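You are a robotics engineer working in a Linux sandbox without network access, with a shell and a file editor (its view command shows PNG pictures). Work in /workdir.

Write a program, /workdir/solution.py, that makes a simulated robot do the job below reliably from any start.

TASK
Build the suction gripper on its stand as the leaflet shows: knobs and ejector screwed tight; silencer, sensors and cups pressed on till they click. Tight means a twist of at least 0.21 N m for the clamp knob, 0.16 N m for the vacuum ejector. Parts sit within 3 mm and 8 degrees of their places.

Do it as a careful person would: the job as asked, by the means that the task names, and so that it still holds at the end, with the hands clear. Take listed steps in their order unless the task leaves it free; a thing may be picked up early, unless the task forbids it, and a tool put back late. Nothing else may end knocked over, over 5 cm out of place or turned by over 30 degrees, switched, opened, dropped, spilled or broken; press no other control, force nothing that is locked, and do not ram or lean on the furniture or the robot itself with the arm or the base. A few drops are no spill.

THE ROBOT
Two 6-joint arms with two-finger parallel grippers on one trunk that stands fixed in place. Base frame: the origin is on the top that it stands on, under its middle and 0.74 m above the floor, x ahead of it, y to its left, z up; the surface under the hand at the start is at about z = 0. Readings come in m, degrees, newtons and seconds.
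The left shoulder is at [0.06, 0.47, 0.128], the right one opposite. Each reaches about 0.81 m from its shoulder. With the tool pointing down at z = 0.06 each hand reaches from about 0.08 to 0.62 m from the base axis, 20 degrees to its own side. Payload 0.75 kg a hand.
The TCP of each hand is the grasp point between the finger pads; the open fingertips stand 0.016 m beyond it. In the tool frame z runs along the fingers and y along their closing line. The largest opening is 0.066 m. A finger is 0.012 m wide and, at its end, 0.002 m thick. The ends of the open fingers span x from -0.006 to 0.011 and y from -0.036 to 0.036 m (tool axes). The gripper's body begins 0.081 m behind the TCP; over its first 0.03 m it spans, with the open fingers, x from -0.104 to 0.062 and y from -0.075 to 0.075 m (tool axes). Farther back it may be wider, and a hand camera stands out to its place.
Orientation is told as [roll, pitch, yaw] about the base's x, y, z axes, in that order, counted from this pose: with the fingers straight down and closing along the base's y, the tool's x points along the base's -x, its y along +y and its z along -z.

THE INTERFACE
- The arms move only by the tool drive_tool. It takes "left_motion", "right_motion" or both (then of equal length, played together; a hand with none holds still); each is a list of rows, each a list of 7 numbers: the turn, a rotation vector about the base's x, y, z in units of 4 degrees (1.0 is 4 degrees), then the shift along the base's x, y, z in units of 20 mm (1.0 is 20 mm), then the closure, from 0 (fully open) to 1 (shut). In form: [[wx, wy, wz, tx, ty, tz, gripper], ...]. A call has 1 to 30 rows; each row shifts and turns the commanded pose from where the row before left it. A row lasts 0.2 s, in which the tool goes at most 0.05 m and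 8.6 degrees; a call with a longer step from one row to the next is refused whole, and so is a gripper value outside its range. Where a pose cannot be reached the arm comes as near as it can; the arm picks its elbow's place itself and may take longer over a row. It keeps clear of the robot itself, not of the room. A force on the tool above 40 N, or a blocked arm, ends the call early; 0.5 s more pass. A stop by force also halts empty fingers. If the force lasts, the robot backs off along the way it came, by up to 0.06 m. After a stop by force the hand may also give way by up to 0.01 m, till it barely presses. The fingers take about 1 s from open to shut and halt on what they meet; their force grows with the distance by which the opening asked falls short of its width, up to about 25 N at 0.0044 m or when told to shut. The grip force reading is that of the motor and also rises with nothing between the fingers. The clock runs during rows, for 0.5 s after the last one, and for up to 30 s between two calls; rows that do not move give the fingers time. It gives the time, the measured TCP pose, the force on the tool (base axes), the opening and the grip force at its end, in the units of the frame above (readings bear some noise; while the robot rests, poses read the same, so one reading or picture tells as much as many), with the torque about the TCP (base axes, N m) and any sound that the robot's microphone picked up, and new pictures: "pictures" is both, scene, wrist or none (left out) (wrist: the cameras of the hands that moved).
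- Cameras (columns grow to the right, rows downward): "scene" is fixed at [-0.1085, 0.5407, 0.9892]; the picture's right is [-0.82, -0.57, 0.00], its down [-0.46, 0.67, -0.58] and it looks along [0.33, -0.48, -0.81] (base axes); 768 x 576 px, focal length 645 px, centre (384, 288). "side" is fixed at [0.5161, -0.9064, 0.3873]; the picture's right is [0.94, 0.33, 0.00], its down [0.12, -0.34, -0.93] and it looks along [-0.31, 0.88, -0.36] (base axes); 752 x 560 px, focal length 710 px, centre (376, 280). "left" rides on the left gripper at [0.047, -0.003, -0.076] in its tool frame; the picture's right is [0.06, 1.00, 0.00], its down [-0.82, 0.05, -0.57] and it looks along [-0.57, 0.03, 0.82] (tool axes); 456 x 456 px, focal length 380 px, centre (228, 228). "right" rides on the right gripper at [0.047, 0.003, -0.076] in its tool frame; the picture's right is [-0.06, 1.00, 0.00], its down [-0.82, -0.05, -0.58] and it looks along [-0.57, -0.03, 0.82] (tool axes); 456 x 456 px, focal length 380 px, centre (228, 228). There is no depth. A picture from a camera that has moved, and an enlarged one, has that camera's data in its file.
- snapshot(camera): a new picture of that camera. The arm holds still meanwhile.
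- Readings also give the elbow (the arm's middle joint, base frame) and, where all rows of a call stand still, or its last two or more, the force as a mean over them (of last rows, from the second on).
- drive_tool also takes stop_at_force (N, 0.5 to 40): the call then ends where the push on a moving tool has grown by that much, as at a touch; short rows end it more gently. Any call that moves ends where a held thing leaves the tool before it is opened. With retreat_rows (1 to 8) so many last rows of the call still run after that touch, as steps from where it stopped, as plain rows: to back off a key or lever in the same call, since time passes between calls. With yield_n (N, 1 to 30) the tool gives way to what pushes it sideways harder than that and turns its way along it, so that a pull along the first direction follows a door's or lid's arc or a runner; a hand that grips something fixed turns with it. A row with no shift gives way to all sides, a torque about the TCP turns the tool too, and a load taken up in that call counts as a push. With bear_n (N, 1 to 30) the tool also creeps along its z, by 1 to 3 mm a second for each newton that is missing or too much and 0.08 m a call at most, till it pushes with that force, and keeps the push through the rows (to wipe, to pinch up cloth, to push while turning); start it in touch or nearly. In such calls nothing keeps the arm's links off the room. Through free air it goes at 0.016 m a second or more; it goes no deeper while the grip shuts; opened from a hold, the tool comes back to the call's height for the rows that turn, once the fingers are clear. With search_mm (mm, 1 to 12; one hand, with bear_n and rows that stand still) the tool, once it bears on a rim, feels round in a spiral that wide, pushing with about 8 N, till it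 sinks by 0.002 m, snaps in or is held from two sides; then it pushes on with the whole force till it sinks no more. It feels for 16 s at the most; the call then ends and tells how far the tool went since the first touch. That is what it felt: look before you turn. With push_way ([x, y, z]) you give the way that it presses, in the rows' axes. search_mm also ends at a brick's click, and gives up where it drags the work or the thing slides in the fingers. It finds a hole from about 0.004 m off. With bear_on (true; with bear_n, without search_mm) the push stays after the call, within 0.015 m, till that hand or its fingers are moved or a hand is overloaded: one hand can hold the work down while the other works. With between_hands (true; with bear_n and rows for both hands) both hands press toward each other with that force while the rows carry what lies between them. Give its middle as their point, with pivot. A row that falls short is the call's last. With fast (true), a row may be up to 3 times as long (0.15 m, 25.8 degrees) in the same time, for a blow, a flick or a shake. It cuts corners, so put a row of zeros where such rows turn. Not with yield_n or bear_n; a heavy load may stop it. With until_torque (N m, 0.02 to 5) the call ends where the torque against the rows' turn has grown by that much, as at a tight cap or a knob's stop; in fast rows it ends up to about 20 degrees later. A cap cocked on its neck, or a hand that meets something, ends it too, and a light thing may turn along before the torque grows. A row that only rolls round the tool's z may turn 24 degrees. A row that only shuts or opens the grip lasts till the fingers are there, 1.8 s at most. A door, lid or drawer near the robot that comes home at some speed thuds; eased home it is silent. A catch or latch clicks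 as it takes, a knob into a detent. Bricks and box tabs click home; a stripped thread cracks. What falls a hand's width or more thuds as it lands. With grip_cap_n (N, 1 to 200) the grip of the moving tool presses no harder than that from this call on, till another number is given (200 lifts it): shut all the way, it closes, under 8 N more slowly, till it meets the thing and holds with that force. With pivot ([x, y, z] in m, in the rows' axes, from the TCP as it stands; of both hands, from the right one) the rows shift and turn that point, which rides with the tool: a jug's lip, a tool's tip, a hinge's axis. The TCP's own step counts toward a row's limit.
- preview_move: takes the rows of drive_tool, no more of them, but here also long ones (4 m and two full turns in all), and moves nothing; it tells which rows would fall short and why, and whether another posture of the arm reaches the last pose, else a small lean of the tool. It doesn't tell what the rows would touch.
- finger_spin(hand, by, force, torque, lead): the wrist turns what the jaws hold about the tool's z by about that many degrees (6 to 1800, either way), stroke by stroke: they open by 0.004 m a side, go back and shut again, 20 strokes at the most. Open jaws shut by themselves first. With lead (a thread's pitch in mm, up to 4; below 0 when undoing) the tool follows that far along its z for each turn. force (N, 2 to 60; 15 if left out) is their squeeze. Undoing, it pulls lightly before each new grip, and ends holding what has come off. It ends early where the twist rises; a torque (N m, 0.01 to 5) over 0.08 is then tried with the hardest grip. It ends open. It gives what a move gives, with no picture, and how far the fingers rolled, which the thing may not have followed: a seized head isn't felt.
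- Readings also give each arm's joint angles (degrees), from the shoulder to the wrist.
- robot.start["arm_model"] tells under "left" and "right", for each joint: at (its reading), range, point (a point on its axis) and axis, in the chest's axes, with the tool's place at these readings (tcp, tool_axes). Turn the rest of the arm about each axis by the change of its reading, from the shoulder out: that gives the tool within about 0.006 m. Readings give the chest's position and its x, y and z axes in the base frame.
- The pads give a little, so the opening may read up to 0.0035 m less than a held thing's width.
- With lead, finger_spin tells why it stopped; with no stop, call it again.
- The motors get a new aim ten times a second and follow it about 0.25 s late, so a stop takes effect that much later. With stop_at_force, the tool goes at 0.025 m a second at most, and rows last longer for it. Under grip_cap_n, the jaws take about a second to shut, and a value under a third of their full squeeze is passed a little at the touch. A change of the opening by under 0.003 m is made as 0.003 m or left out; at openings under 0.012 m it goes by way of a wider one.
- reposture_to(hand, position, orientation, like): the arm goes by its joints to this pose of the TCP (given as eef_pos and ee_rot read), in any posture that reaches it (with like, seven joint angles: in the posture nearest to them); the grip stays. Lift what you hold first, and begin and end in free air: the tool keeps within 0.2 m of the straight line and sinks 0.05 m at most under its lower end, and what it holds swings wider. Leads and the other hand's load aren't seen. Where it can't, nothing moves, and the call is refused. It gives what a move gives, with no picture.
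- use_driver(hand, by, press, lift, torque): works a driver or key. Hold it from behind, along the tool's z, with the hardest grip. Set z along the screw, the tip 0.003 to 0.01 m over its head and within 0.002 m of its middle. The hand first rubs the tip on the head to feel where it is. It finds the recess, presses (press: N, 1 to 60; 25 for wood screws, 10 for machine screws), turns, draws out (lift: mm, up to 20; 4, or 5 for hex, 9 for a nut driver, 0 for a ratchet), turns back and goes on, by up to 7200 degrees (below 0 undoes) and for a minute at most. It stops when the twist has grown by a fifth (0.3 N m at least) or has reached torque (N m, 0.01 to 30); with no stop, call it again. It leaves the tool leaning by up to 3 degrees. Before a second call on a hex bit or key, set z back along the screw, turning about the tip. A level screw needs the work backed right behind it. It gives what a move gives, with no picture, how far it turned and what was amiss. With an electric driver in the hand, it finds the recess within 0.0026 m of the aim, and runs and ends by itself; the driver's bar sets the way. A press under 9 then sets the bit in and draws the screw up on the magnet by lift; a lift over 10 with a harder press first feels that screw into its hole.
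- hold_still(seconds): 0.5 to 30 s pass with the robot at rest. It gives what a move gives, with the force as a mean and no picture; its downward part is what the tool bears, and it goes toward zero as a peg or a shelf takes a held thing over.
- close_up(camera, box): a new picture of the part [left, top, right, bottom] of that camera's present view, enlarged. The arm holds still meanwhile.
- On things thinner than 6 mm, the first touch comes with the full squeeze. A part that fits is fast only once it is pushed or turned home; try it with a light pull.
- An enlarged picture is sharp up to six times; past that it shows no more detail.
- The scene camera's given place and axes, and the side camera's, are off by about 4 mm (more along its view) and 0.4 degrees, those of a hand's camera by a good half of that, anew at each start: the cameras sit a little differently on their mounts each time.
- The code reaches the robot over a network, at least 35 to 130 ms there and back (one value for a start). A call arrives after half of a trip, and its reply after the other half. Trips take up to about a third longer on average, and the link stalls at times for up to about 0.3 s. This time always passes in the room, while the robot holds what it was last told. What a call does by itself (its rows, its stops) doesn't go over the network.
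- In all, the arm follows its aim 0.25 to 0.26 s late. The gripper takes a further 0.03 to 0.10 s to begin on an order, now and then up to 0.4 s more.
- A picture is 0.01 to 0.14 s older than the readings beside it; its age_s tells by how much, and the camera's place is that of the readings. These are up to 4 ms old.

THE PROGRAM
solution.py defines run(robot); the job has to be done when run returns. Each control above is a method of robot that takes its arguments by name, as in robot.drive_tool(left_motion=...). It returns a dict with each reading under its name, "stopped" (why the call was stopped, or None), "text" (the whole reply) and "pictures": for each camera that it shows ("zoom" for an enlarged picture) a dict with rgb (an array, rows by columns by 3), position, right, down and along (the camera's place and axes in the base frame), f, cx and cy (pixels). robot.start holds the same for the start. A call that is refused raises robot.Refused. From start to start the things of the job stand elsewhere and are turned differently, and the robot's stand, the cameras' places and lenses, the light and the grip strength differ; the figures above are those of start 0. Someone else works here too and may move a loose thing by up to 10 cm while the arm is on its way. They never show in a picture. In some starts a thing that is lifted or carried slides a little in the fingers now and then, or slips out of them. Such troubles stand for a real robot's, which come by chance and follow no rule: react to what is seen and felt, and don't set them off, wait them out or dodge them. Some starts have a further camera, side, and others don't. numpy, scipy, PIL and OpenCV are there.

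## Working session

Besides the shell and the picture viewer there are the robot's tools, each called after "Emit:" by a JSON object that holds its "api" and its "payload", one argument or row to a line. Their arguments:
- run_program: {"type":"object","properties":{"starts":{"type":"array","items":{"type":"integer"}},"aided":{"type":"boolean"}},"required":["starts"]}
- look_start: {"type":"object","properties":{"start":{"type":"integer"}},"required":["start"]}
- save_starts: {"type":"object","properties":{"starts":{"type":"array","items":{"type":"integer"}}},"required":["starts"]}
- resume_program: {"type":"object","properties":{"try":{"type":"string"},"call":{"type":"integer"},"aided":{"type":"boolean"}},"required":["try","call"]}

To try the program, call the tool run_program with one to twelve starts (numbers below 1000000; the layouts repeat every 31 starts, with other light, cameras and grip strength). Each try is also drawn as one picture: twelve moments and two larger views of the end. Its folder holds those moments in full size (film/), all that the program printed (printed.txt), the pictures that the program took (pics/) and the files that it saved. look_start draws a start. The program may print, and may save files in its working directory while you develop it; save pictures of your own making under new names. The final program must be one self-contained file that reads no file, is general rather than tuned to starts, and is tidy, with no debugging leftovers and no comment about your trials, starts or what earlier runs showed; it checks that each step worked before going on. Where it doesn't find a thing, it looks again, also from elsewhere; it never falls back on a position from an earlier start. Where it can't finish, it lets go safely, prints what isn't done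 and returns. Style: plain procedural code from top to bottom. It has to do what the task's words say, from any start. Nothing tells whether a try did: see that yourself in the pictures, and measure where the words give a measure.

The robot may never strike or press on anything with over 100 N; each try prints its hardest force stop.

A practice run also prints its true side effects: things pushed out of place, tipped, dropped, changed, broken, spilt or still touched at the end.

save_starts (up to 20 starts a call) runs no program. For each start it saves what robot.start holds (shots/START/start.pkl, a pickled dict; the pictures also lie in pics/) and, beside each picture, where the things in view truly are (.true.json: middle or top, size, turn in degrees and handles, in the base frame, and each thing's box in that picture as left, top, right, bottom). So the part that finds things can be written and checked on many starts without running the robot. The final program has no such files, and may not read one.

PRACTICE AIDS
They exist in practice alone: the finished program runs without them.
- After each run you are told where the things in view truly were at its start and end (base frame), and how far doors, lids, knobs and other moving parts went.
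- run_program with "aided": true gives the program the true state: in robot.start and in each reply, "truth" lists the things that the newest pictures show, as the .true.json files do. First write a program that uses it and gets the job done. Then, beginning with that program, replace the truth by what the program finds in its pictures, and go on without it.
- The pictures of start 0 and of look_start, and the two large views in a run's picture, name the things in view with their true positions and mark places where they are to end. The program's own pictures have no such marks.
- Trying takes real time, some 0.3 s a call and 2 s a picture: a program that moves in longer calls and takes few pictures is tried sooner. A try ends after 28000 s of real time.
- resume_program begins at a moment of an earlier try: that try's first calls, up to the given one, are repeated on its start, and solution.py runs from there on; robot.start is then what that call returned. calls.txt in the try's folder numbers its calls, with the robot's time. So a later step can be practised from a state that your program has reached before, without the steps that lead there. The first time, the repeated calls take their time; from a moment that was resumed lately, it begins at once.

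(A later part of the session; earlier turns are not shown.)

```bash
cd /workdir; cat src/g_move.py src/l_pick.py
```

```text
# ---------------------------------------------------------------- moving the arms

OPEN = 0.066
SLACK = np.array([0.12, 0.68, 0.33, 0.08, 0.14, 0.16]) * DEG    # how far each joint trails its command, by friction


def call(name, **arguments):
    reply = getattr(S["robot"], name)(**arguments)
    if "left_eef_pos" in reply:
        S["reply"] = reply
        for side in SIDES:
            q = read_angles(side, read_pose(reply, side))
            S["q"][side] = S["q"][side] if q is None else q
        update_hands()
    return reply


def update_hands():
    S["at"] = {side: forward(side, S["q"][side] + S["offsets"][side]) for side in SIDES}
    for side, part in S["held"].items():
        if part:
            part["T"] = S["at"][side] @ part["in_hand"]


def opening(side):
    return S["reply"][side + "_grip_width"]


def row(A, B, side):
    return [float(v) for v in (*rotvec(B[:3, :3] @ A[:3, :3].T) / (4 * DEG), *(B[:3, 3] - A[:3, 3]) / 0.02,
                               S["closure"][side])]


def rows_to(A, B, side):
    n = int(max(np.linalg.norm(B[:3, 3] - A[:3, 3]) / 0.049, np.linalg.norm(rotvec(B @ inv(A))) / (8.5 * DEG))) + 1
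    return [row(between(A, B, i / n), between(A, B, (i + 1) / n), side) for i in range(n)]


def command(q, lead):
    """The pose to ask for, so that the soft joints come to rest at these readings."""
    T = arm_pose(q)
    swung = rot_z(q[0]) @ rot_y(q[1] + q[2])
    droop = [np.cross(axis, T[:3, 2])[2] for axis in (swung[:, 1], swung[:, 2], swung @ rot_z(q[3])[:, 1])]
    fore = np.sin(q[1] + q[2])
    sag = [0, 0.4 * droop[0] - 1.22 * np.sin(q[1] + CRANK) - 0.36 * fore, -0.39 * fore, 0.43 * droop[1],
           0.38 * droop[2], 0]
    return arm_pose(q + np.array(sag) * DEG + SLACK * lead)


def drive(side, rows, **options):
    """Play rows on one arm. Raises an error if the hand loses what it holds."""
    reply = call("drive_tool", **{side + "_motion": rows}, **options)
    if not reply["stopped"] and "out of reach" in reply["text"]:
        reply["stopped"] = "out of reach"
    if reply["stopped"]:
        S["lead"][side], S["aim"][side] = np.zeros(6), S["q"][side]
    part = S["held"][side]
    if part and S["closure"][side] == 1 and opening(side) < 0.4 * KINDS[part["kind"]]["width"]:
        S["held"][side] = None
        lose(part)
        raise RuntimeError("the %s slipped out of the hand" % part["kind"])
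    return reply


def follow(side, path, rest=0, **options):
    """Drive along true joint angles, leading each joint by what its friction takes."""
    begin = S["q"][side]
    scatter = 0.3 * np.clip(S["aim"][side] - begin, -0.3 * DEG, 0.3 * DEG)
    lead = S["lead"][side].copy()
    rows, before, aim = [], begin, command(begin + scatter, lead)
    for q in path:
        q = q - S["offsets"][side]
        lead = np.clip(lead + (q - before) / (0.25 * DEG + 0.3 * SLACK), -1, 1)
        ahead = command(q, lead)
        rows += rows_to(aim, ahead, side)
        before, aim = q, ahead
    rows += [row(aim, aim, side)] * rest
    S["aim"][side] = before
    pictures = options.pop("pictures", None)
    while rows:
        now, rows = (rows, []) if len(rows) <= 30 else (rows[:26], rows[26:])
        wanted = {"pictures": pictures} if pictures and not rows else {}
        reply = drive(side, now, **options, **wanted)
        if reply["stopped"]:
            raise RuntimeError("the %s arm was stopped: %s" % (side, reply["stopped"]))
    stuck = abs(S["q"][side] - begin) < 0.08 * DEG
    S["lead"][side] = np.where(stuck, np.clip(lead + (before - S["q"][side]) / SLACK, -1, 1), lead)
    return reply


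def eased(n):
    s = np.arange(1, n + 1) / n
    return 0.6 * s + 0.2 * (1 - np.cos(np.pi * s))


def swing(side, q0, q1):
    """An even path in joint space."""
    samples = [forward(side, q0 + s * (q1 - q0)) for s in np.linspace(0, 1, 5)]
    n = max(max(np.linalg.norm(b[:3, 3] - a[:3, 3]) / 0.036, np.linalg.norm(rotvec(b @ inv(a))) / (6.5 * DEG))
            for a, b in zip(samples, samples[1:]))
    return [q0 + s * (q1 - q0) for s in eased(int(4 * n) + 1)]


def line(side, A, B, pace=0.02):
    """Joint angles along a straight line."""
    n = int(max(np.linalg.norm(B[:3, 3] - A[:3, 3]) / pace, np.linalg.norm(rotvec(B @ inv(A))) / (5 * DEG))) + 1
    path = [inverse(side, between(A, B, s)) for s in (0, *eased(n))]
    if any(q is None for q in path) or abs(np.diff(path, axis=0)).max() > 0.6:
        raise RuntimeError("a straight move is out of reach")
    return path[1:]


def straight(side, T, pace=0.02, **options):
    return follow(side, line(side, S["at"][side], T, pace), **options)


def miss(side, T, point=(0.004, 0, 0.016)):
    return apply(T, point) - apply(S["at"][side], point)


def settle(side, T, within=0.5 * MM, point=(0.004, 0, 0.016), tries=4):
    """Correct the hand's pose in small steps till a point of it is in place."""
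    for _ in range(tries):
        if np.linalg.norm(miss(side, T, point)) < within and np.linalg.norm(rotvec(T @ inv(S["at"][side]))) < 0.7 * DEG:
            return
        straight(side, T, 0.004)


def path_gap(space, side, path, width):
    """The least gap along a path. Away from its ends the hand also has to pass over parts that nobody has seen."""
    held = S["held"][side]
    poses = [forward(side, q) for q in path]
    gap = 1.0
    for q, T in zip(path, poses):
        floor = min(0.042, *(np.linalg.norm((T - end)[:2, 3]) for end in (poses[0], poses[-1])))
        gap = min(gap, body_gap(space, side, T, q), finger_gap(space, T, width), T[2, 3] - 0.016 - floor,
                  foot_gap(T, width) + 0.01)
        if held:
            points = apply(T @ held["in_hand"], KINDS[held["kind"]]["skin"])
            gap = min(gap, distance(space, points), points[:, 2].min() - floor)
        if gap < 0:
            break
    return gap


def raised(side, q, height, most=0.57):
    """The same wrist angles with the wrist at least so high, drawn in as far as that needs."""
    T = forward(side, q)
    out = (T[:3, 3] - HAND * T[:3, 2] - SHOULDER[side])
    rise = max(height - T[2, 3], 0)
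    radius = np.hypot(*out[:2])
    inward = radius - np.clip(radius, 0.22, min(most, np.sqrt(max(0.585 ** 2 - (out[2] + rise) ** 2, 0.05))))
    up = inverse(side, shifted(T, rise * EZ - inward * unit(out * [1, 1, 0])))
    if up is None:
        return q
    up[3:] = np.where(abs(up[3:] - q[3:]) > 1, q[3:], up[3:])
    return np.clip(up, Q_LOW + S["offsets"][side] + 2 * DEG, Q_HIGH + S["offsets"][side] - 2 * DEG)


def route(side, goal, space):
    """The lowest way through free air to some joint angles."""
    here = S["q"][side] + S["offsets"][side]
    width = max(opening(side), OPEN * (1 - S["closure"][side]))
    wanted = min(0.018, 0.75 * min(path_gap(space, side, [q], width) for q in (here, goal)))
    ways = [[]]
    for most in (0.57, 0.45, 0.33):
        for height in (0.11, 0.15, 0.19, 0.24):
            a, b = raised(side, here, height, most), raised(side, goal, height, most)
            ways += [[a], [b], [a, b], [a, np.r_[a[:3], b[3:]], b], [a, np.r_[b[:3], a[3:]], b]]
    best = None
    for vias in ways:
        stops = [here] + vias + [goal]
        path = [q for a, b in zip(stops, stops[1:]) if abs(a - b).max() > 1e-6 for q in swing(side, a, b)] or [goal]
        gap = path_gap(space, side, [here] + path, width)
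        if gap >= wanted:
            return path
        if best is None or gap > best[0]:
            best = gap, path
    if best[0] < min(wanted, 0.004):
        raise RuntimeError("no clear way for the %s arm" % side)
    return best[1]


def travel(side, T, **options):
    park(other_side(side))
    S["busy"] = side
    return follow(side, route(side, inverse(side, T), room()), **options)


def set_opening(side, width):
    S["closure"][side] = float(np.clip(1 - width / OPEN, 0, 1))


def grip(side, width, **options):
    set_opening(side, width)
    return drive(side, [row(pose(), pose(), side)], **options)


def roll(side, by, step=23 * DEG, **options):
    """Turn the hand about its own axis. Gives the angle turned and whether the turn was stopped."""
    begin, n = S["q"][side][5], int(abs(by) / step) + 1
    one = row(pose(), pose(R=turn(arm_pose(S["q"][side])[:3, 2] * by / n)), side)
    stopped = drive(side, [one] * n, **options)["stopped"]
    S["aim"][side] = S["q"][side]
    return S["q"][side][5] - begin, bool(stopped)


def push(side, way, force, **options):
    """Bear on something along a true direction."""
    q = inverse(side, shifted(S["at"][side], 0.004 * way)) - S["offsets"][side]
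    told_way = unit(arm_pose(q)[:3, 3] - arm_pose(S["q"][side])[:3, 3])
    reply = drive(side, [row(pose(), pose(), side)] * options.pop("rows", 2), bear_n=force,
                  push_way=told_way.tolist(), **options)
    S["lead"][side], S["aim"][side] = np.zeros(6), S["q"][side]
    return reply


def tool_pose(p, yaw=0.0, tilt=0.0):
    """Fingers down, then leant so that the camera's side comes down, then turned about the vertical."""
    return pose(p, rot_z(yaw) @ rot_y(-tilt) @ DOWN)


def park(side):
    T = tool_pose(PARKED[side])
    if np.linalg.norm(S["at"][side][:3, 3] - T[:3, 3]) > 0.04:
        follow(side, route(side, inverse(side, T), room()))


# ---------------------------------------------------------------- picking up and setting down

HOVER = 0.065


def around(part):
    return middle(part) + KINDS[part["kind"]]["model"]["radius"] * np.vstack([np.eye(3), -np.eye(3)])


def examine(view, part):
    """Find out from an enlarged picture how a loose part lies. Gives the part, or None if it is not there."""
    kind, K = part["kind"], KINDS[part["kind"]]
    was = middle(part)
    detect(view)
    near = [p for p in loose(kind) if np.linalg.norm(middle(p) - was) < 0.03]
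    if not near:
        return None
    part = min(near, key=lambda p: np.linalg.norm(middle(p) - was))
    views = [view]
    if not K["spins"]:
        views = [zoom(view, around(part))]
        views.insert(0, halved(views[0]))
        survey_maps(views[0])
    best = identify_anew(views[0], part, tries=6)
    if not best or best["merit"] < 0.4:
        lose(part)
        return None
    others = in_the_way(views, K["model"], best["T"], [part])
    lean = 1.0 if K["spins"] else 3.0
    T, agree = fit(views, K["model"], best["T"], lying_belief(kind, best["T"], 3, lean), others, (5, 4, 3, 2, 1.5, 1.5))[:2]
    part.update(best, T=T)
    if kind == "silencer":
        orient(views[1], part)
    note('examine', kind, middle(part) * 1000, tilt_of(T) / DEG, 'merit', best["merit"], 'agree', agree, 'moved', (middle(part) - was) * 1000)
    return part


def look_for_hole(part):
    """Look at the lying silencer's ends until it is plain which of them has the hole."""
    heading = np.arctan2(part["T"][1, 2], part["T"][0, 2])
    sides = sorted(SIDES, key=lambda side: np.linalg.norm(SHOULDER[side] - middle(part)) - 0.2 * (side == S["busy"]))
    for side, end in [(side, end) for side in sides for end in ((0, 180), (180,), (0,))]:
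        yaws = heading + np.add.outer(end, [0, 15, -15]).ravel() * DEG
        view = look(side, middle(part), (0.17, 0.22, 0.28), yaws, (0.55, 0.45, 0.7))
        part = examine(view, part) if view else part
        if not part or "hole" in part:
            return
    part["hole"] = -part["T"][:3, 2]


def feel(views, side):
    """Measure how the held part sits in the hand. Gives how well the pictures agree."""
    part, tool = S["held"][side], views[0]["tool"]
    model, mean = KINDS[part["kind"]]["model"], tool @ part["in_hand"]
    centre = apply(tool, [0.004, 0, 0.01])
    prior = belief(centre, (2, 0.6, 1.5), (1.5, 5, 1.5), tool[:3, :3])
    starts = [mean] + [T for pitch in (-14, -7, 0, 7, 14) for _, T in slide(
        views[0], model, nudged(mean, centre, np.r_[0, 0, 0, pitch * DEG * tool[:3, 1]]), 24)]
    fits = [fit(views[:1], model, T, prior, mean=mean) for T in starts]
    T = max(fits, key=lambda f: f[1] + (0.04 if f is fits[0] else 0))[0]
    T, agree = fit(views, model, T, prior, reaches=(4, 3, 2, 1.5, 1.2), mean=mean)[:2]
    change = inv(tool) @ T @ inv(part["in_hand"])
    note('feel', part["kind"], 'agree', agree, 'shift', (apply(change, [0.004, 0, 0.01]) - [0.004, 0, 0.01]) * 1000, 'turn', rotvec(change) / DEG)
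    if agree > 0.4:
        part["in_hand"] = inv(tool) @ T
        update_hands()
    return agree


def close_on(side, part, in_hand, width):
    """From just before a part, go in and shut the fingers on it. True if they hold it."""
    kind, grasp = part["kind"], part["T"] @ inv(in_hand)
    settle(side, backed(grasp, 0.018), 1.5 * MM, tries=2)
    straight(side, backed(grasp, 0.004), 0.007)
    straight(side, grasp, 0.004)
    settle(side, grasp, 1.0 * MM, tries=3)
    note('grasp miss', miss(side, grasp) * 1000, S["reply"][side + "_force"])
    grip(side, 0)
    note('gripped', opening(side) * 1000, S["reply"][side + "_grasp_force"], miss(side, grasp) * 1000)
    if not -(0.016 if kind == "cup" else 0.006) < opening(side) - span(kind, in_hand) < 0.004 or opening(side) < 0.007:
        S["failed"].append((side, grasp))
        let_go(side, width)
        return False
    off = apply(inv(S["at"][side]) @ grasp, [0, 0, 0.01]) - [0, 0, 0.01]
    part["in_hand"] = shifted(in_hand, off * [1, 0, 1])
    S["held"][side] = part
    update_hands()
    return True


def pick_up(plan):
    """Look at the plan's part from close by and take it. False if it has to be planned anew."""
    side, part = plan["side"], plan["part"]
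    kind, model = part["kind"], KINDS[part["kind"]]["model"]
    before = levelled(kind, part["T"]) @ inv(plan["in_hand"])
    S["trying"] = side, before
    view = view_from(side, backed(before, HOVER if reach(side, backed(before, HOVER)) is not None else 0.05))
    part = examine(view, part)
    pick = part and best_pick(room(), side, kind, part["T"], plan["hold"], near=before)
    if not pick or not alike_poses(levelled(kind, part["T"]) @ inv(pick[1]), before, 0.025, 35 * DEG):
        return False
    _, in_hand, width = pick
    part["T"] = levelled(kind, part["T"])
    grasp = part["T"] @ inv(in_hand)
    set_opening(side, width)
    path = line(side, S["at"][side], backed(grasp, 0.045)) + line(side, backed(grasp, 0.045), backed(grasp, 0.022), 0.012)
    closer = hand_view(side, follow(side, path, rest=1, pictures="wrist")["pictures"][side])
    survey_maps(closer)
    others = in_the_way([closer], model, part["T"], [part])
    T, agree = fit([closer], model, part["T"], lying_belief(kind, part["T"], 2), others)[:2]
    note('closer', agree, (T[:3, 3] - part["T"][:3, 3]) * 1000, showing(closer, kind, T, others))
    if agree < 0.3 or showing(closer, kind, T, others)[1] < 0.1:
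        straight(side, backed(grasp, 0.05))
        lose(part)
        return False
    part["T"] = shifted(part["T"], apply(T, model["middle"]) - middle(part))
    if not close_on(side, part, in_hand, width):
        lose(part)
        return False
    reply = straight(side, shifted(S["at"][side], 0.03 * EZ), 0.012, rest=1, pictures="wrist")
    feel([hand_view(side, reply["pictures"][side])], side)
    return True


def release_width(side):
    """The opening that frees the held part and keeps the fingers clear of what stands round it."""
    part, space = S["held"][side], room()
    widths = np.minimum(span(part["kind"], part["in_hand"]) + np.array([12, 9, 6]) * MM, OPEN)
    return max(widths, key=lambda width: min(finger_gap(space, S["at"][side], width), 0.002))


def let_go(side, width, back=HOVER):
    """Open the fingers and draw the hand back. Gives the view from there."""
    grip(side, width)
    S["held"][side] = None
    here = S["at"][side]
    while reach(side, backed(here, back), 0) is None and back > 0.03:
        back -= 0.005
    path = line(side, here, backed(here, 0.025), 0.01) + line(side, backed(here, 0.025), backed(here, back))
    return hand_view(side, follow(side, path, rest=1, pictures="wrist")["pictures"][side])


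def set_down(side, spot):
    """Lay the held part on the table, as at the pose spot or turned about its axis."""
    part = S["held"][side]
    kind = part["kind"]
    put = best_put(room(), side, kind, part["in_hand"], alike(kind, spot, part["in_hand"]))
    if not put:
        raise RuntimeError("the %s cannot be set down" % kind)
    _, T, width = put
    reply = travel(side, shifted(T @ inv(part["in_hand"]), 0.03 * EZ), rest=1, pictures="wrist")
    feel([hand_view(side, reply["pictures"][side])], side)
    goal = T @ inv(part["in_hand"])
    straight(side, shifted(goal, 0.006 * EZ), 0.01)
    straight(side, shifted(goal, 0.001 * EZ), 0.004)
    straight(side, shifted(goal, -0.0015 * EZ), 0.003)
    note('down', miss(side, goal) * 1000, S["reply"][side + "_force"])
    view = let_go(side, width)
    part.update(T=T, grain=1.0, hole=-T[:3, 2])
    detect(view)
```

```bash
cd /workdir; cat src/e_parts.py src/d_models.py src/f_room.py
```

```text
def spots(model, colour):
    """Points spread over those faces of a shape that have one colour."""
    points = []
    for hull, paint in zip(model["hulls"], model["colour"]):
        low, high = hull[:16:2], hull[16::2]
        if paint == colour:
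            rings = 1 + int(min(high[0, 2] - low[0, 2], 0.025) / 0.005)
            points += [low + (k + 0.5) / rings * (high - low) for k in range(rings)]
            points += [end.mean(0) + s * (end - end.mean(0))[k::2] for end in (low, high) for k, s in enumerate((0.6, 0.85))]
    return np.unique(np.vstack(points).round(6), axis=0) if points else np.zeros((0, 3))


def holds(leans, heights, depths, swivel=0):
    """Ways to hold a part: the fingers' lean against its axis, the height on the axis, the depth from the
    fingertips, and the hand's swivel (90 degrees: by the end faces)."""
    return [(lean * DEG, height * MM, depth * MM, swivel * DEG)
            for lean in sorted({s * a for a in leans for s in PAIR}) for height in heights for depth in depths]


def part_kind(items, count, colour, rests, width, entry, usual, spare=(), bulk=None, spins=None):
    """A kind of part. It stands on z = 0 as it is built in; rests are the tilts at which it can lie (degrees);
    entry is how far it goes onto its seat; the spare holds are for getting it out of a tight place;
    spins are the turns about its axis that leave it the same, if it is not round."""
    model = shape(items)
    bulk = shape(bulk) if bulk else model
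    return {"model": model, "bulk": bulk, "skin": outline(bulk, np.ones(3), 6 * MM)[0], "count": count,
            "spots": {paint: spots(bulk, paint) for paint in (colour, "brass")}, "colour": colour,
            "rests": np.array(rests) * DEG, "width": width * MM, "entry": entry * MM, "spins": spins,
            "holds": usual, "spare": list(spare)}


KINDS = {
    "spine": part_kind(
        block("silver", 0, 20, 15, 108) + lathe("steel", [(20, 4.5), (31.3, 4.5), (32, 3.8)])
        + [i for s in PAIR for i in lathe("steel", [(20, 3.95), (45, 3.95), (46, 2.95)], 0, 85 * s)
           + [("ring", 0, 44 * s, 20, 5)] + block("silver", 20, 24.9, 15, 2.45, 0, 67.5 * s)
           + block("silver", 20, 24.9, 15, 2.45, 0, 102.5 * s)],
        1, "silver", [0], 30, 10, holds((0, 15, 30), [12], (8, 5)), holds([45], [12], [5]), spins=(np.pi / 2, -np.pi / 2)),
    "cross arm": part_kind(
        block("blue", 0, 12, 73, 13) + [("ring", 0, 0, 12, 4.45)]
        + [i for x in (-58, 58) for i in lathe("steel", [(16, 4.95), (41.9, 4.95), (43, 3.85)], x)
           + lathe("brass", [(43, 3.5), (49.7, 3.5), (51, 2.35)], x) + [("cone", x, 0, 12, 16, 8.2, 8.2, "steel")]
           + star(12, 9.4, 0, 6, x, np.pi / 6) + star(16, 9.4, 0, 6, x, np.pi / 6)],
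        2, "blue", [0], 26, 26, holds([0], [10], [6]) + holds([15], [10], [4.7]) + holds([30], [10], [4]),
        spins=(0, np.pi)),
    "knob": part_kind(
        rod("brass", 0, 9.5, 8.1) + star(9.5, 14, 1.04, 36) + star(18.5, 14, 1.04, 36) + star(20, 12.6, 1.04, 36)
        + [("ring", 0, 0, 20, 4.75), ("cone", 0, 0, 9.5, 18.5, 12.9, 12.9, "black")]
        + [("cone", 11.4 * np.cos(a), 11.4 * np.sin(a), 9.5, 18.5, 3.6, 3.6, "black") for a in np.arange(6) * np.pi / 3],
        2, "black", [0, 54, 90, 180], 29, 14,
        holds([0], [14], (8, 5)) + holds((25, 45), [14], (6, 4)) + holds([135], [13], [2.5]),
        holds([0], [16], [2.5]) + holds((70, 90, 110, 160), [14], [3]),
        bulk=rod("brass", 0, 9.5, 8.1) + rod("black", 9.5, 20, 15)),
    "ejector": part_kind(
        lathe("red", [(0, 13.9), (14.4, 13.9), (29.3, 13.9), (30, 13.2)]) + [("ring", 0, 0, 0, 5.5)]
        + lathe("brass", [(30, 3.5), (37, 3.5), (38, 2.6)]),
        1, "red", [90, 0], 28, 12, holds([0], [20], (11, 6)) + holds((40, 45, 50, 90), [16], (8, 5)),
        holds((60, 90, 120), (7, 15, 23), [5]) + holds([90], [19], [8], 90)),
    "silencer": part_kind(
        lathe("white", [(0, 9), (22, 9), (24, 7)]) + [("ring", 0, 0, 0, 4.7)],
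        1, "white", [90, 0, 180], 18, 8, holds((0, 20), [15], (8, 5)) + holds((45, 52, 60, 90, 135), [14], (5, 3.5)),
        holds((60, 90, 120), (5, 18), [4]) + holds([90], [12], [6], 90)),
    "sensor": part_kind(
        lathe("brass", [(0, 3.7), (1.3, 5), (11, 5)]) + rod("steel", 11, 41, 8)
        + lathe("orange", [(41, 8), (52, 8), (53, 7)])[1:],
        2, "orange", [90], 16, 11,
        holds((0, 20), [44], [9]) + holds((45, 52, 60), [41], (4.5, 3.5)) + holds((70, 90, 110), [30], [4.5]),
        holds((60, 90, 120), (16, 22, 38, 47), [4]) + holds([90], [26.5], [5], 90)),
    "spring": part_kind(
        rod("yellow", 1.5, 24.5, 8.45) + [("ring", 0, 0, z, 5.3) for z in (0.5, 25.5)],
        4, "yellow", [0, 90], 17, 35, holds((0, 20, 35), [16], (9, 5)) + holds((45, 52, 60, 90), [14], (4.5, 3.5)),
        holds((0, 30), [21], [4]) + holds((60, 90, 120), (6, 20), [4]) + holds([90], [13], [6], 90),
        bulk=rod("yellow", 0, 26, 8.6)),
    "cup": part_kind(
        lathe("green", [(0, 8.7), (10, 9), (12, 15), (14, 16), (16.1, 14.3), (24, 17.5)]) + [("ring", 0, 0, 0, 4.6)],
        4, "green", [0, 59, 82, 150, 180], 34, 8,
        holds((0, 15, 30, 45, 60), [19], (9, 6)) + holds([90], [17], [2.5]) + holds((125, 140), [3.5], [4]),
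        holds((0, 30, 60, 90, 120), [19], [4])),
}


def middle(part):
    return apply(part["T"], KINDS[part["kind"]]["model"]["middle"])


def tilt_of(T):
    return angle(T[:3, 2], EZ)


def level_at(p):
    """The height of what lies under a point: the stand's plate, the tray or the table."""
    for T, half, top in ((S["stand"], (0.08, 0.125), 0.012), (S["tray"], (0.09, 0.12), 0.014)):
        if (abs(apply(inv(T), p)[:2]) < half).all():
            return top
    return 0.0


def resting(kind, p, yaw, tilt):
    """The pose of a part that lies with its middle over a point."""
    R = rot_z(yaw) @ rot_y(tilt)
    centre = R @ KINDS[kind]["model"]["middle"]
    return pose((p[0] - centre[0], p[1] - centre[1], level_at(p) - (KINDS[kind]["skin"] @ R[2]).min()), R)

# ---------------------------------------------------------------- the fixtures, the parts and the hand (mm)

STAND = shape(
    block("grey", 0, 12, 79.1, 124.1) + rod("black", 12, 35.1, 30.9) + block("white", 11, 12.2, 6.6, 60, -68, 0)[:1] + oblong(12.2, 6.6, 60, -68, 0)
    + [i for s in PAIR for i in lathe("steel", [(35.1, 3.9), (44, 3.9), (46.1, 2.5)], 0, 21 * s)
       + block("black", 12, 35.8, 14.8, 9.8, 0, 85 * s)]
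    + [i for s in PAIR for t in PAIR for i in rod("black", 12, 55.5, 6.8, 58 * t, 85 * s)
       + [("ring", 68 * t, 113 * s, 12.8, 4.5)]])
TRAY = shape(
    block("wood", 0, 14, 90, 120) + [("ring", 81 * t, 111 * s, 15, 4.5) for s in PAIR for t in PAIR]
    + [i for y in (-90, -30, 30, 90) for i in rod("steel", 14, 20, 2.7, -65, y) + rod("steel", 14, 22, 4.2, 0, y)]
    + rod("steel", 14, 19.3, 2.7, 65, 30) + rod("steel", 14, 20.4, 4, 65, 90)
    + [("ring", 65, y, 14, 5.75) for y in (-90, -30)])
LEAFLET = shape(loop([(0, -209, 2), (0, 209, 2), (150.6, 209, 262.3), (150.6, -209, 262.3)]))
LEAFLET_BULK = [(shape(block("white", 0, 302, 6, 211, 5, 0)), pose(R=rot_y(30 * DEG))),
                (shape(block("white", 0, 12, 110, 211, 115, 0) + block("white", 0, 110, 60, 211, 135, 0)), pose())]
TRUNK = shape(rod("robot", 0, 45, 56) + rod("robot", 45, 110, 46) + rod("robot", 110, 800, 30, -8, 0)
              + [i for s in PAIR for i in rod("robot", 0, 12, 104, 60, 470 * s) + rod("robot", 12, 78, 56, 60, 470 * s)
                 + rod("robot", 78, 160, 42, 60, 470 * s) + block("robot", 0, 45, 80, 52, -60, 470 * s)])


def finger_edges(width):
    return shape([line for s in PAIR for y in [s * width / MM / 2] for line in (
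        ("line", 9, y, 16, -1.4, y, 16), ("line", 9, y, 16, 17.4, y + 2.24 * s, -12),
        ("line", -1.4, y, 16, -10.4, y + 2.24 * s, -12))])


def finger_corners(width, s):
    corners = np.array([(9, 0, 16), (-1.4, 0, 16), (9, 2, 16), (23, 5, -36), (25, 5, -46), (25, 22, -46),
                        (19, 18, -24), (-27, 5, -40), (-27, 22, -40), (-20, 5, -75), (20, 5, -60), (20, 22, -60)])
    return (corners * MM + [0, width / 2, 0]) * [1, s, 1]


def finger_cloud():
    """Points on one finger, y counted from its gripping face."""
    points = []
    for back in (0, 3, 6, 10, 14, 19, 25, 32, 40, 48, 56, 66, 78, 90):
        low, high = (-1.4 - 0.45 * back, 9 + 0.28 * back) if back < 60 else (-27, 27) if back < 70 else (-20, 20)
        for x in np.linspace(low, high, 4 if back < 12 else 6):
            points += [(x, 0.08 * min(back, 60), 16 - back), (x, min(1.5 + 0.42 * back, 23), 16 - back)]
    return np.array(points) * MM


FINGER = finger_cloud()
PALM = np.array([(x, y, -92, 12) for x in (-8, 8) for y in range(-66, 67, 12)]
                + [(x, y, -101, 6) for x in (-30, 30) for y in range(-60, 61, 15)]
                + [(52, 0, -84, 14), (38, 0, -93, 8), (-8, 0, -130, 36), (-8, 0, -165, 36), (0, 0, -200, 40)]
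                + [(x, y, z, 11) for x, z in ((-101, -112), (-109, -126), (-86, -122), (-72, -133), (-55, -142))
                   for y in (-15, 0, 15)]) * MM


# ---------------------------------------------------------------- clearances

PARKED = {"left": np.array([0.33, 0.51, 0.27]), "right": np.array([0.33, -0.51, 0.27])}
FEET = shape([i for s in PAIR for i in rod("robot", -60, 85, 112, 60, 470 * s)])    # the robot keeps its hands out of these


def other_side(side):
    return "left" if side == "right" else "right"


def fixtures():
    return [(STAND, S["stand"]), (TRAY, S["tray"])]


def furniture():
    return [(TRUNK, pose())] + [(model, S["leaflet"] @ T) for model, T in LEAFLET_BULK]


def placed_shape(part):
    return KINDS[part["kind"]]["bulk"], part["T"]


def solids(things):
    """All cones and boxes of some placed shapes: centres, axes, half sizes, roundness and reach."""
    centres, axes, halves, rounds = [], [], [], []
    for model, T in things:
        for rows, is_round in ((model["cone"], True), (model["box"], False)):
            half = rows[:, 4:].max(1, initial=0)[:, None] * [1, 1] if is_round else rows[:, 4:]
            centres.append(apply(T, np.c_[rows[:, :2], rows[:, 2:4].mean(1)]))
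            halves.append(np.c_[half, (rows[:, 3] - rows[:, 2]) / 2])
            axes += [T[:3, :3]] * len(rows)
            rounds += [is_round] * len(rows)
    centres, axes, halves = np.vstack(centres), np.array(axes), np.vstack(halves)
    return centres, axes, halves, np.array(rounds), np.einsum("mij,mj->mi", abs(axes), halves)


def others_than(*but):
    """The parts that are not in a hand, except the given ones."""
    return [p for p in S["parts"] if all(p is not b for b in (*but, *S["held"].values()))]


def room(*but, more=()):
    """Everything that a hand has to keep off, except the given parts."""
    return solids(fixtures() + furniture() + [placed_shape(p) for p in [*others_than(*but), *more]])


def distance(space, P, radius=0.0, far=0.03):
    """The least gap between balls round the points P and the solids of a room."""
    centres, axes, halves, rounds, reach = space
    pad = far + np.max(radius)
    near = ((centres + reach > P.min(0) - pad) & (centres - reach < P.max(0) + pad)).all(1)
    if not near.any():
        return far
    local = abs((P[None] - centres[near, None]) @ axes[near])
    out = local - halves[near, None]
    rings = rounds[near]
    out[rings, :, 0] = np.hypot(local[rings, :, 0], local[rings, :, 1]) - halves[near][rings, :1]
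    out[rings, :, 1] = -1
    gaps = np.sqrt((np.maximum(out, 0) ** 2).sum(2)) + np.minimum(out.max(2), 0)
    return min(far, float((gaps - radius).min()))


def finger_points(width):
    one = FINGER + [0, width / 2, 0]
    return np.vstack([one, one * [1, -1, 1]])


def finger_gap(space, T, width):
    return distance(space, apply(T, finger_points(width)))


def body_gap(space, side, T, q):
    """The least gap of the hand's body and the forearm to the room, the table, the upper arm and the other hand."""
    elbow, wrist = apply(S["base"][side], arm_points(q))
    palm, radius = apply(T, PALM[:, :3]), PALM[:, 3]
    forearm = wrist + np.linspace(0.15, 1, 7)[:, None] * (elbow - wrist)
    upper = SHOULDER[side] + np.linspace(0.15, 0.7, 6)[:, None] * (elbow - SHOULDER[side])
    other = PARKED[other_side(side)] + 0.11 * EZ
    return min(distance(space, palm, radius), distance(space, forearm, 0.035), (palm[:, 2] - radius).min(),
               (np.linalg.norm(palm[:, None] - upper, axis=2) - radius[:, None]).min() - 0.03,
               (np.linalg.norm(palm - other, axis=1) - radius).min() - 0.13)


def foot_gap(T, width):
    """How far the hand keeps outside the zones round the arms' feet."""
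    if min(np.linalg.norm((T[:3, 3] - SHOULDER[side])[:2]) for side in SIDES) > 0.3:
        return 0.03
    feet = solids([(FEET, pose())])
    return min(finger_gap(feet, T, width), distance(feet, apply(T, PALM[:, :3]), PALM[:, 3]))


def reach(side, T, spare=3 * DEG):
    """Joint angles for a true tool pose, if the arm gets there with room to spare."""
    q = inverse(side, T)
    if q is None or q[2] < 29 * DEG or q[4] < 18 * DEG:
        return None
    read = q - S["offsets"][side]
    return q if (read > Q_LOW + spare).all() and (read < Q_HIGH - spare).all() else None
```

```bash
cd /workdir; cat src/k_plan.py src/a_kin.py
```

```text
# ---------------------------------------------------------------- choosing grasps

# The leaflet's steps: the kind of part, the step that carries it (None: the stand) and its place there (mm).
STEPS = ([("spine", None, (0, 0, 36))]
         + [("cross arm", 0, (0, 85 * s, 20)) for s in PAIR] + [("knob", 0, (0, 85 * s, 32)) for s in PAIR]
         + [("ejector", 0, (0, 0, 20)), ("silencer", 5, (0, 0, 30))] + [("sensor", 0, (0, 44 * s, 9)) for s in PAIR]
         + [(kind, arm, (58 * s, 0, z)) for kind, z in (("spring", 16), ("cup", 43)) for arm in (1, 2) for s in PAIR])
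SCREWED, PRESSED = ("knob", "ejector"), ("silencer", "sensor", "cup")
SPOTS = np.array([(x, y, 0) for x in np.arange(0.07, 0.52, 0.02) for y in np.arange(-0.46, 0.47, 0.02)])
RELAY = 3.0    # the cost of setting a part down and taking it again, against that of an awkward grasp


def seat_pose(step):
    _, carrier, place = STEPS[step]
    under = S["stand"] if carrier is None else S["built"][carrier]["T"] if carrier in S["built"] else seat_pose(carrier)
    return under @ pose(np.array(place) * MM)


def still_to_come():
    return [{"kind": STEPS[step][0], "T": seat_pose(step)} for step in range(len(STEPS)) if step not in S["built"]]


def hold_pose(kind, hold, spin=0.0):
    """A part's pose in the tool's frame."""
    lean, height, depth, swivel = hold
    across = 0 if kind in SCREWED and lean == 0 else 3.8 * MM
    return pose((across, 0, 0.016 - depth), rot_z(swivel) @ rot_y(np.pi - lean) @ rot_z(spin)) @ pose((0, 0, -height))


def endways(in_hand):
    return abs(in_hand[1, 2]) > 0.7


def span(kind, in_hand):
    """A part's width between the fingers."""
    if endways(in_hand):
        return np.ptp(KINDS[kind]["skin"][:, 2])
    by_neck = kind == "cup" and apply(inv(in_hand), [0.004, 0, 0.012])[2] < 0.009
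    return 0.018 if by_neck else KINDS[kind]["width"]


def levelled(kind, T):
    """The same pose of a round part, turned about its axis till its y is level."""
    if KINDS[kind]["spins"] or tilt_of(T) < 0.2 or tilt_of(T) > np.pi - 0.2:
        return T
    return pose(T[:3, 3], rot_z(np.arctan2(T[1, 2], T[0, 2])) @ rot_y(tilt_of(T)))


def spins_of(kind, T, hold):
    """The turns about a lying part's axis from which a hold can be taken, each with its cost."""
    if KINDS[kind]["spins"]:
        return [(spin, 0) for spin in KINDS[kind]["spins"]]
    if abs(T[2, 2]) > 0.98:
        return [(spin * DEG, 0) for spin in range(0, 360, 60 if kind == "knob" else 15)]
    cants = (0, 25, -25) if hold in KINDS[kind]["spare"] else (0,)
    return [((spin + cant) * DEG, abs(cant) / 40) for spin in (0, 180) for cant in cants]


def lowest(kind, T):
    return apply(T, KINDS[kind]["skin"])[:, 2].min()


def backed(T, far):
    return shifted(T, -far * T[:3, 2])


def hand_cost(space, side, T, widths, floor, rise=0.03, graze=0.0):
    """How awkward it is to have the hand at a pose and to get there, and the best opening; None if it can't be.
    The fingers' sloping backs may graze things by so much."""
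    q = reach(side, T)
    if q is None or reach(side, shifted(T, rise * EZ)) is None or reach(side, backed(T, 0.05)) is None:
        return None
    if apply(T, finger_points(widths[0]))[:, 2].min() < floor + 0.4 * MM:
        return None
    body = min(body_gap(space, side, T, q), body_gap(space, side, backed(T, 0.05), q))
    if body < 0.004:
        return None
    gaps = []
    for width in widths:
        points = np.vstack([apply(backed(T, back), finger_points(width)) for back in (0, 0.018)])
        points[:, 2] = np.maximum(points[:, 2], floor + 0.009)
        gaps.append(min(distance(space, points) + graze, 0.007, 0.3 * foot_gap(T, width) + 0.002))
    if max(gaps) < 0.3 * MM:
        return None
    failed = sum(s == side and alike_poses(T, tried, 0.015, 12 * DEG) for s, tried in S["failed"])
    strain = 4 * failed + max(0, 42 * DEG - q[2]) * 3 + max(0, 35 * DEG - q[4]) * 3 + 0.1 * abs(q[5]) + 0.1 * abs(q[3])
    return 0.002 / max(gaps) + 0.008 / body + strain, widths[int(np.argmax(gaps))]


def best_pick(space, side, kind, T, hold, near=None):
    """The handiest way to take a lying part by a hold: cost, its pose in the hand and the opening. None if there is none."""
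    T = levelled(kind, T)
    floor = lowest(kind, T)
    options = []
    for spin, cost in spins_of(kind, T, hold):
        in_hand = hold_pose(kind, hold, spin)
        widths = np.minimum(span(kind, in_hand) + np.array([15, 10, 6]) * MM, OPEN)
        found = hand_cost(space, side, T @ inv(in_hand), widths, floor, graze=2 * MM * (hold in KINDS[kind]["spare"]))
        if found:
            apart = 0 if near is None else np.linalg.norm(rotvec(near @ in_hand @ inv(T)))
            options.append((found[0] + cost + apart, in_hand, found[1]))
    return min(options, key=lambda o: o[0], default=None)


def best_put(space, side, kind, in_hand, targets, rise=0.03):
    """The handiest of some poses to bring a held part to: cost, that pose and the opening to let go with."""
    options = []
    for T in targets:
        floor = lowest(kind, T)
        found = hand_cost(space, side, T @ inv(in_hand), span(kind, in_hand) + np.array([12, 7]) * MM, floor, rise)
        if found:
            options.append((found[0], T, found[1]))
    return min(options, key=lambda o: o[0], default=None)


def turned(kind, T):
    """All poses that leave a part the same as at T."""
    return [T @ pose(R=rot_z(a)) for a in ((0, np.pi) if KINDS[kind]["spins"] else np.arange(0, 360, 15) * DEG)]


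def alike(kind, T, in_hand):
    """The poses like T in which a held part can be set down."""
    if abs(T[2, 2]) > 0.98:
        return turned(kind, T)
    if endways(in_hand):
        return [T @ pose(R=rot_z(-np.arctan2(in_hand[2, 1], in_hand[2, 0])))]
    closing = in_hand[1, :3]
    return [T @ pose(R=rot_z(a + np.arctan2(closing[0], closing[1]))) for a in (0, np.pi)]


def hold_cost(kind, hold):
    if hold in KINDS[kind]["spare"]:
        return 6 + 2 * hold[3] + 100 * abs(hold[1] - KINDS[kind]["model"]["middle"][2])
    deepest = max(h[2] for h in KINDS[kind]["holds"] if h[:2] == hold[:2])
    return 1.5 * abs(hold[0]) + (0.8 if hold[2] < deepest else 0)


def first_spin(kind):
    return (KINDS[kind]["spins"] or (0,))[0]


def finishes(step):
    """The hands and holds that can bring a part to its seat, each with its cost."""
    kind = STEPS[step][0]
    space, out = room(), []
    for side in SIDES:
        for hold in KINDS[kind]["holds"]:
            if abs(hold[0]) <= (0 if kind in SCREWED else 61 * DEG):
                put = best_put(space, side, kind, hold_pose(kind, hold, first_spin(kind)), turned(kind, seat_pose(step)),
                               KINDS[kind]["entry"] + 0.025)
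                if put:
                    out.append((put[0] + hold_cost(kind, hold), side, hold))
    return sorted(out)


def any_grasp(kind):
    return sorted((hold_cost(kind, hold), side, hold) for side in SIDES for hold in KINDS[kind]["holds"]
                  if abs(hold[0]) <= 61 * DEG)


def best_way(space, kind, T, ends, bar=1e3):
    """The cheapest pick that suits one of some (cost, hand, hold): a plan, or None."""
    best = None
    for cost, side, hold in ends:
        if cost + 0.5 >= (best["cost"] if best else bar):
            break
        pick = best_pick(space, side, kind, T, hold)
        if pick and cost + pick[0] < (best["cost"] if best else bar):
            best = {"cost": cost + pick[0], "side": side, "hold": hold, "in_hand": pick[1], "width": pick[2]}
    return best


def lay_downs(kind, spot, tilt):
    if tilt == 0 and not KINDS[kind]["spins"]:
        return [resting(kind, spot, 0, 0)]
    return [resting(kind, spot, yaw * DEG, tilt) for yaw in range(0, 180 if tilt == 0 else 360, 30)]


def free_spots(part, sides):
    """Clear places on the table that the given hands reach, the handiest first."""
    space = room(part, more=still_to_come())
    wanted = KINDS[part["kind"]]["width"] / 2 + 0.035
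    out = []
    for spot in SPOTS:
        far = [np.linalg.norm((spot - SHOULDER[side])[:2]) for side in sides]
        if max(far) < 0.66 and min(far) > 0.24:
            gap = distance(space, spot[None] + 0.008 * EZ, far=wanted)
            if gap > wanted - 0.022:
                out.append((40 * (wanted - gap) + sum(12 * max(0, f - 0.5) for f in far)
                            + np.linalg.norm(spot - middle(part)) + np.linalg.norm(spot - S["stand"][:3, 3]), spot))
    return [spot for _, spot in sorted(out, key=lambda o: o[0])]


def best_relay(part, ends, bar=1e3):
    """The cheapest way to set a part down where one of some (cost, hand, hold) can take it: a plan, or None."""
    kind = part["kind"]
    here, clear, later = room(), room(part), room(part, more=still_to_come())
    picks = []
    for group in ("holds", "spare"):
        if not picks or picks[0][0] > 3.5:
            found = [(side, hold, best_pick(here, side, kind, part["T"], hold)) for side in SIDES for hold in KINDS[kind][group]]
            picks += [(pick[0] + 0.4 * hold_cost(kind, hold), side, hold, pick) for side, hold, pick in found if pick]
            picks.sort(key=lambda p: p[0])
    best = None
    for tilt in ([0.0] if 0 in KINDS[kind]["rests"] else []) + ([np.pi / 2] if not KINDS[kind]["spins"] else []):
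        for giver, taker in {(p[1], e[1]) for p in picks for e in ends}:
            tried, hits = [], 0
            for spot in free_spots(part, {giver, taker}):
                if hits >= 2 or len(tried) >= 14:
                    break
                if any(np.linalg.norm(spot - other) < 0.03 for other in tried):
                    continue
                tried.append(spot)
                for T in lay_downs(kind, spot, tilt):
                    limit = (best["cost"] if best else bar) - RELAY - picks[0][0] - 0.5 - tilt
                    if distance(later, apply(T, KINDS[kind]["skin"])) < 0.01:
                        continue
                    then = best_way(later, kind, T, [e for e in ends if e[1] == taker], limit)
                    for cost, side, hold, pick in picks if then else ():
                        put = side == giver and best_put(clear, side, kind, pick[1], alike(kind, T, pick[1]))
                        if put:
                            hits += 1
                            cost += put[0] + then["cost"] + RELAY + tilt
                            if cost < (best["cost"] if best else bar):
                                best = {"cost": cost, "side": side, "hold": hold, "in_hand": pick[1], "width": pick[2],
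                                        "spot": T}
                            break
    return best


def plan_to_clear(part):
    plan = best_relay(part, any_grasp(part["kind"]))
    return plan and dict(plan, part=part)


def plan_to_make_room(shapes, but):
    """A plan that takes away the nearest loose part round some placed shapes, or None."""
    space = solids(shapes)
    gaps = [(distance(space, apply(p["T"], KINDS[p["kind"]]["skin"]), far=0.05), p) for p in loose() if p is not but]
    plans = (plan_to_clear(p) for gap, p in sorted(gaps, key=lambda g: g[0]) if gap < 0.04)
    return next((plan for plan in plans if plan), None)


def plan_for(step):
    """Which part to take for a step, how, and whether to set it down on the way: a plan, or None."""
    kind, ends, space = STEPS[step][0], finishes(step), room()
    if not ends:
        return plan_to_make_room([(KINDS[kind]["bulk"], seat_pose(step))], None)
    parts = sorted(loose(kind), key=lambda p: -p["merit"])[:sum(p["kind"] == kind for p in still_to_come())]
    best = None
    for part in parts:
        plan = best_way(space, kind, part["T"], ends, best["cost"] if best else 1e3)
        best = dict(plan, part=part) if plan else best
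    for goal in (ends, any_grasp(kind)):
        for part in parts:
            if not best or goal is ends and best["cost"] > RELAY + ends[0][0] + 1.7:
                plan = best_relay(part, goal, best["cost"] if best else 1e3)
                best = dict(plan, part=part) if plan else best
    for part in parts:
        best = best or plan_to_make_room([placed_shape(part)], part)
    return best


def hemmed_in(part):
    """Whether a part lies where the growing gripper would cover it or keep the hands from it."""
    kind, later = part["kind"], still_to_come()
    if (abs(apply(inv(S["stand"]), middle(part))[:2]) > (0.14, 0.18)).any() or KINDS[kind]["spins"]:
        return False
    near = distance(solids([placed_shape(p) for p in later]), apply(part["T"], KINDS[kind]["skin"])) < 0.012
    return near or best_way(room(more=later), kind, part["T"], any_grasp(kind), 3.2 + tilt_of(part["T"])) is None
import time
import numpy as np
import cv2
from scipy.spatial.transform import Rotation

DEG = np.pi / 180
MM = 0.001
EX, EY, EZ = np.eye(3)
SIDES = ("left", "right")
PAIR = (1, -1)

S = {}    # all that the program knows about the robot and the room


# ---------------------------------------------------------------- poses (4 x 4 matrices, metres)

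def unit(v):
    return v / max(np.linalg.norm(v), 1e-12)


def turn(rotvec):
    return cv2.Rodrigues(np.asarray(rotvec, float))[0]


def rotvec(R):
    return Rotation.from_matrix(R[:3, :3]).as_rotvec()


def rot_y(a):
    c, s = np.cos(a), np.sin(a)
    return np.array([[c, 0, s], [0, 1, 0], [-s, 0, c]])


def rot_z(a):
    c, s = np.cos(a), np.sin(a)
    return np.array([[c, -s, 0], [s, c, 0], [0, 0, 1]])


def pose(p=(0, 0, 0), R=None):
    T = np.eye(4)
    T[:3, 3] = p
    if R is not None:
        T[:3, :3] = R
    return T


def inv(T):
    return pose(-T[:3, :3].T @ T[:3, 3], T[:3, :3].T)


def apply(T, P):
    return np.asarray(P, float) @ T[:3, :3].T + T[:3, 3]


def shifted(T, d):
    return pose(T[:3, 3] + d, T[:3, :3])


def wrap(a):
    return (a + np.pi) % (2 * np.pi) - np.pi


def angle(a, b):
    return float(np.arccos(np.clip(unit(a) @ unit(b), -1, 1)))


def alike_poses(A, B, shift, swing):
    return np.linalg.norm(A[:3, 3] - B[:3, 3]) < shift and np.trace(A[:3, :3].T @ B[:3, :3]) > 1 + 2 * np.cos(swing)


def between(A, B, s):
    return pose(A[:3, 3] + s * (B[:3, 3] - A[:3, 3]), turn(s * rotvec(B[:3, :3] @ A[:3, :3].T)) @ A[:3, :3])


DOWN = np.diag([-1.0, 1.0, -1.0])

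# ---------------------------------------------------------------- arm kinematics

SHOULDER = {"left": np.array([0.06, 0.47, 0.128]), "right": np.array([0.06, -0.47, 0.128])}
UPPER, FORE, HAND, CRANK = 0.30594, 0.3, 0.1998, np.arctan(0.2)
Q_LOW = np.array([-175, -104, 2, -175, -105, -175]) * DEG
Q_HIGH = np.array([175, 70, 167, 175, 126, 175]) * DEG


def arm_points(q):
    """Elbow and wrist centre, from the shoulder."""
    out = np.array([np.cos(q[0]), np.sin(q[0]), 0])
    elbow = UPPER * (np.sin(q[1] + CRANK) * out + np.cos(q[1] + CRANK) * EZ)
    return elbow, elbow + FORE * (np.sin(q[1] + q[2]) * out + np.cos(q[1] + q[2]) * EZ)


def arm_pose(q):
    R = rot_z(q[0]) @ rot_y(q[1] + q[2]) @ rot_z(q[3]) @ rot_y(q[4]) @ rot_z(q[5])
    return pose(arm_points(q)[1] + HAND * R[:, 2], R)


def arm_angles(T):
    """Joint angles for a tool pose given from the shoulder (elbow up, wrist bent down), or None beyond reach."""
    w = T[:3, 3] - HAND * T[:3, 2]
    r, d = np.hypot(w[0], w[1]), np.linalg.norm(w)
    if not 0.05 < d < UPPER + FORE + 0.002:
        return None
    upper = np.arctan2(r, w[2]) - np.arccos(min(1.0, (UPPER ** 2 + d * d - FORE ** 2) / (2 * UPPER * d)))
    fore = np.arctan2(r - UPPER * np.sin(upper), w[2] - UPPER * np.cos(upper))
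    waist = np.arctan2(w[1], w[0])
    W = (rot_z(waist) @ rot_y(fore)).T @ T[:3, :3]
    return np.array([waist, upper - CRANK, fore - upper + CRANK, np.arctan2(W[1, 2], W[0, 2]),
                     np.arccos(np.clip(W[2, 2], -1, 1)), np.arctan2(W[2, 1], -W[2, 0])])


def forward(side, q):
    """The true tool pose at true joint angles."""
    return S["base"][side] @ arm_pose(q)


def inverse(side, T):
    return arm_angles(inv(S["base"][side]) @ T)


def read_pose(reply, side):
    R = Rotation.from_euler("xyz", reply[side + "_ee_rot"], degrees=True).as_matrix()
    return pose(reply[side + "_eef_pos"], R @ DOWN)


def read_angles(side, T):
    """The motors' angles behind a tool pose as the robot tells it."""
    return arm_angles(shifted(T, -SHOULDER[side]))
```

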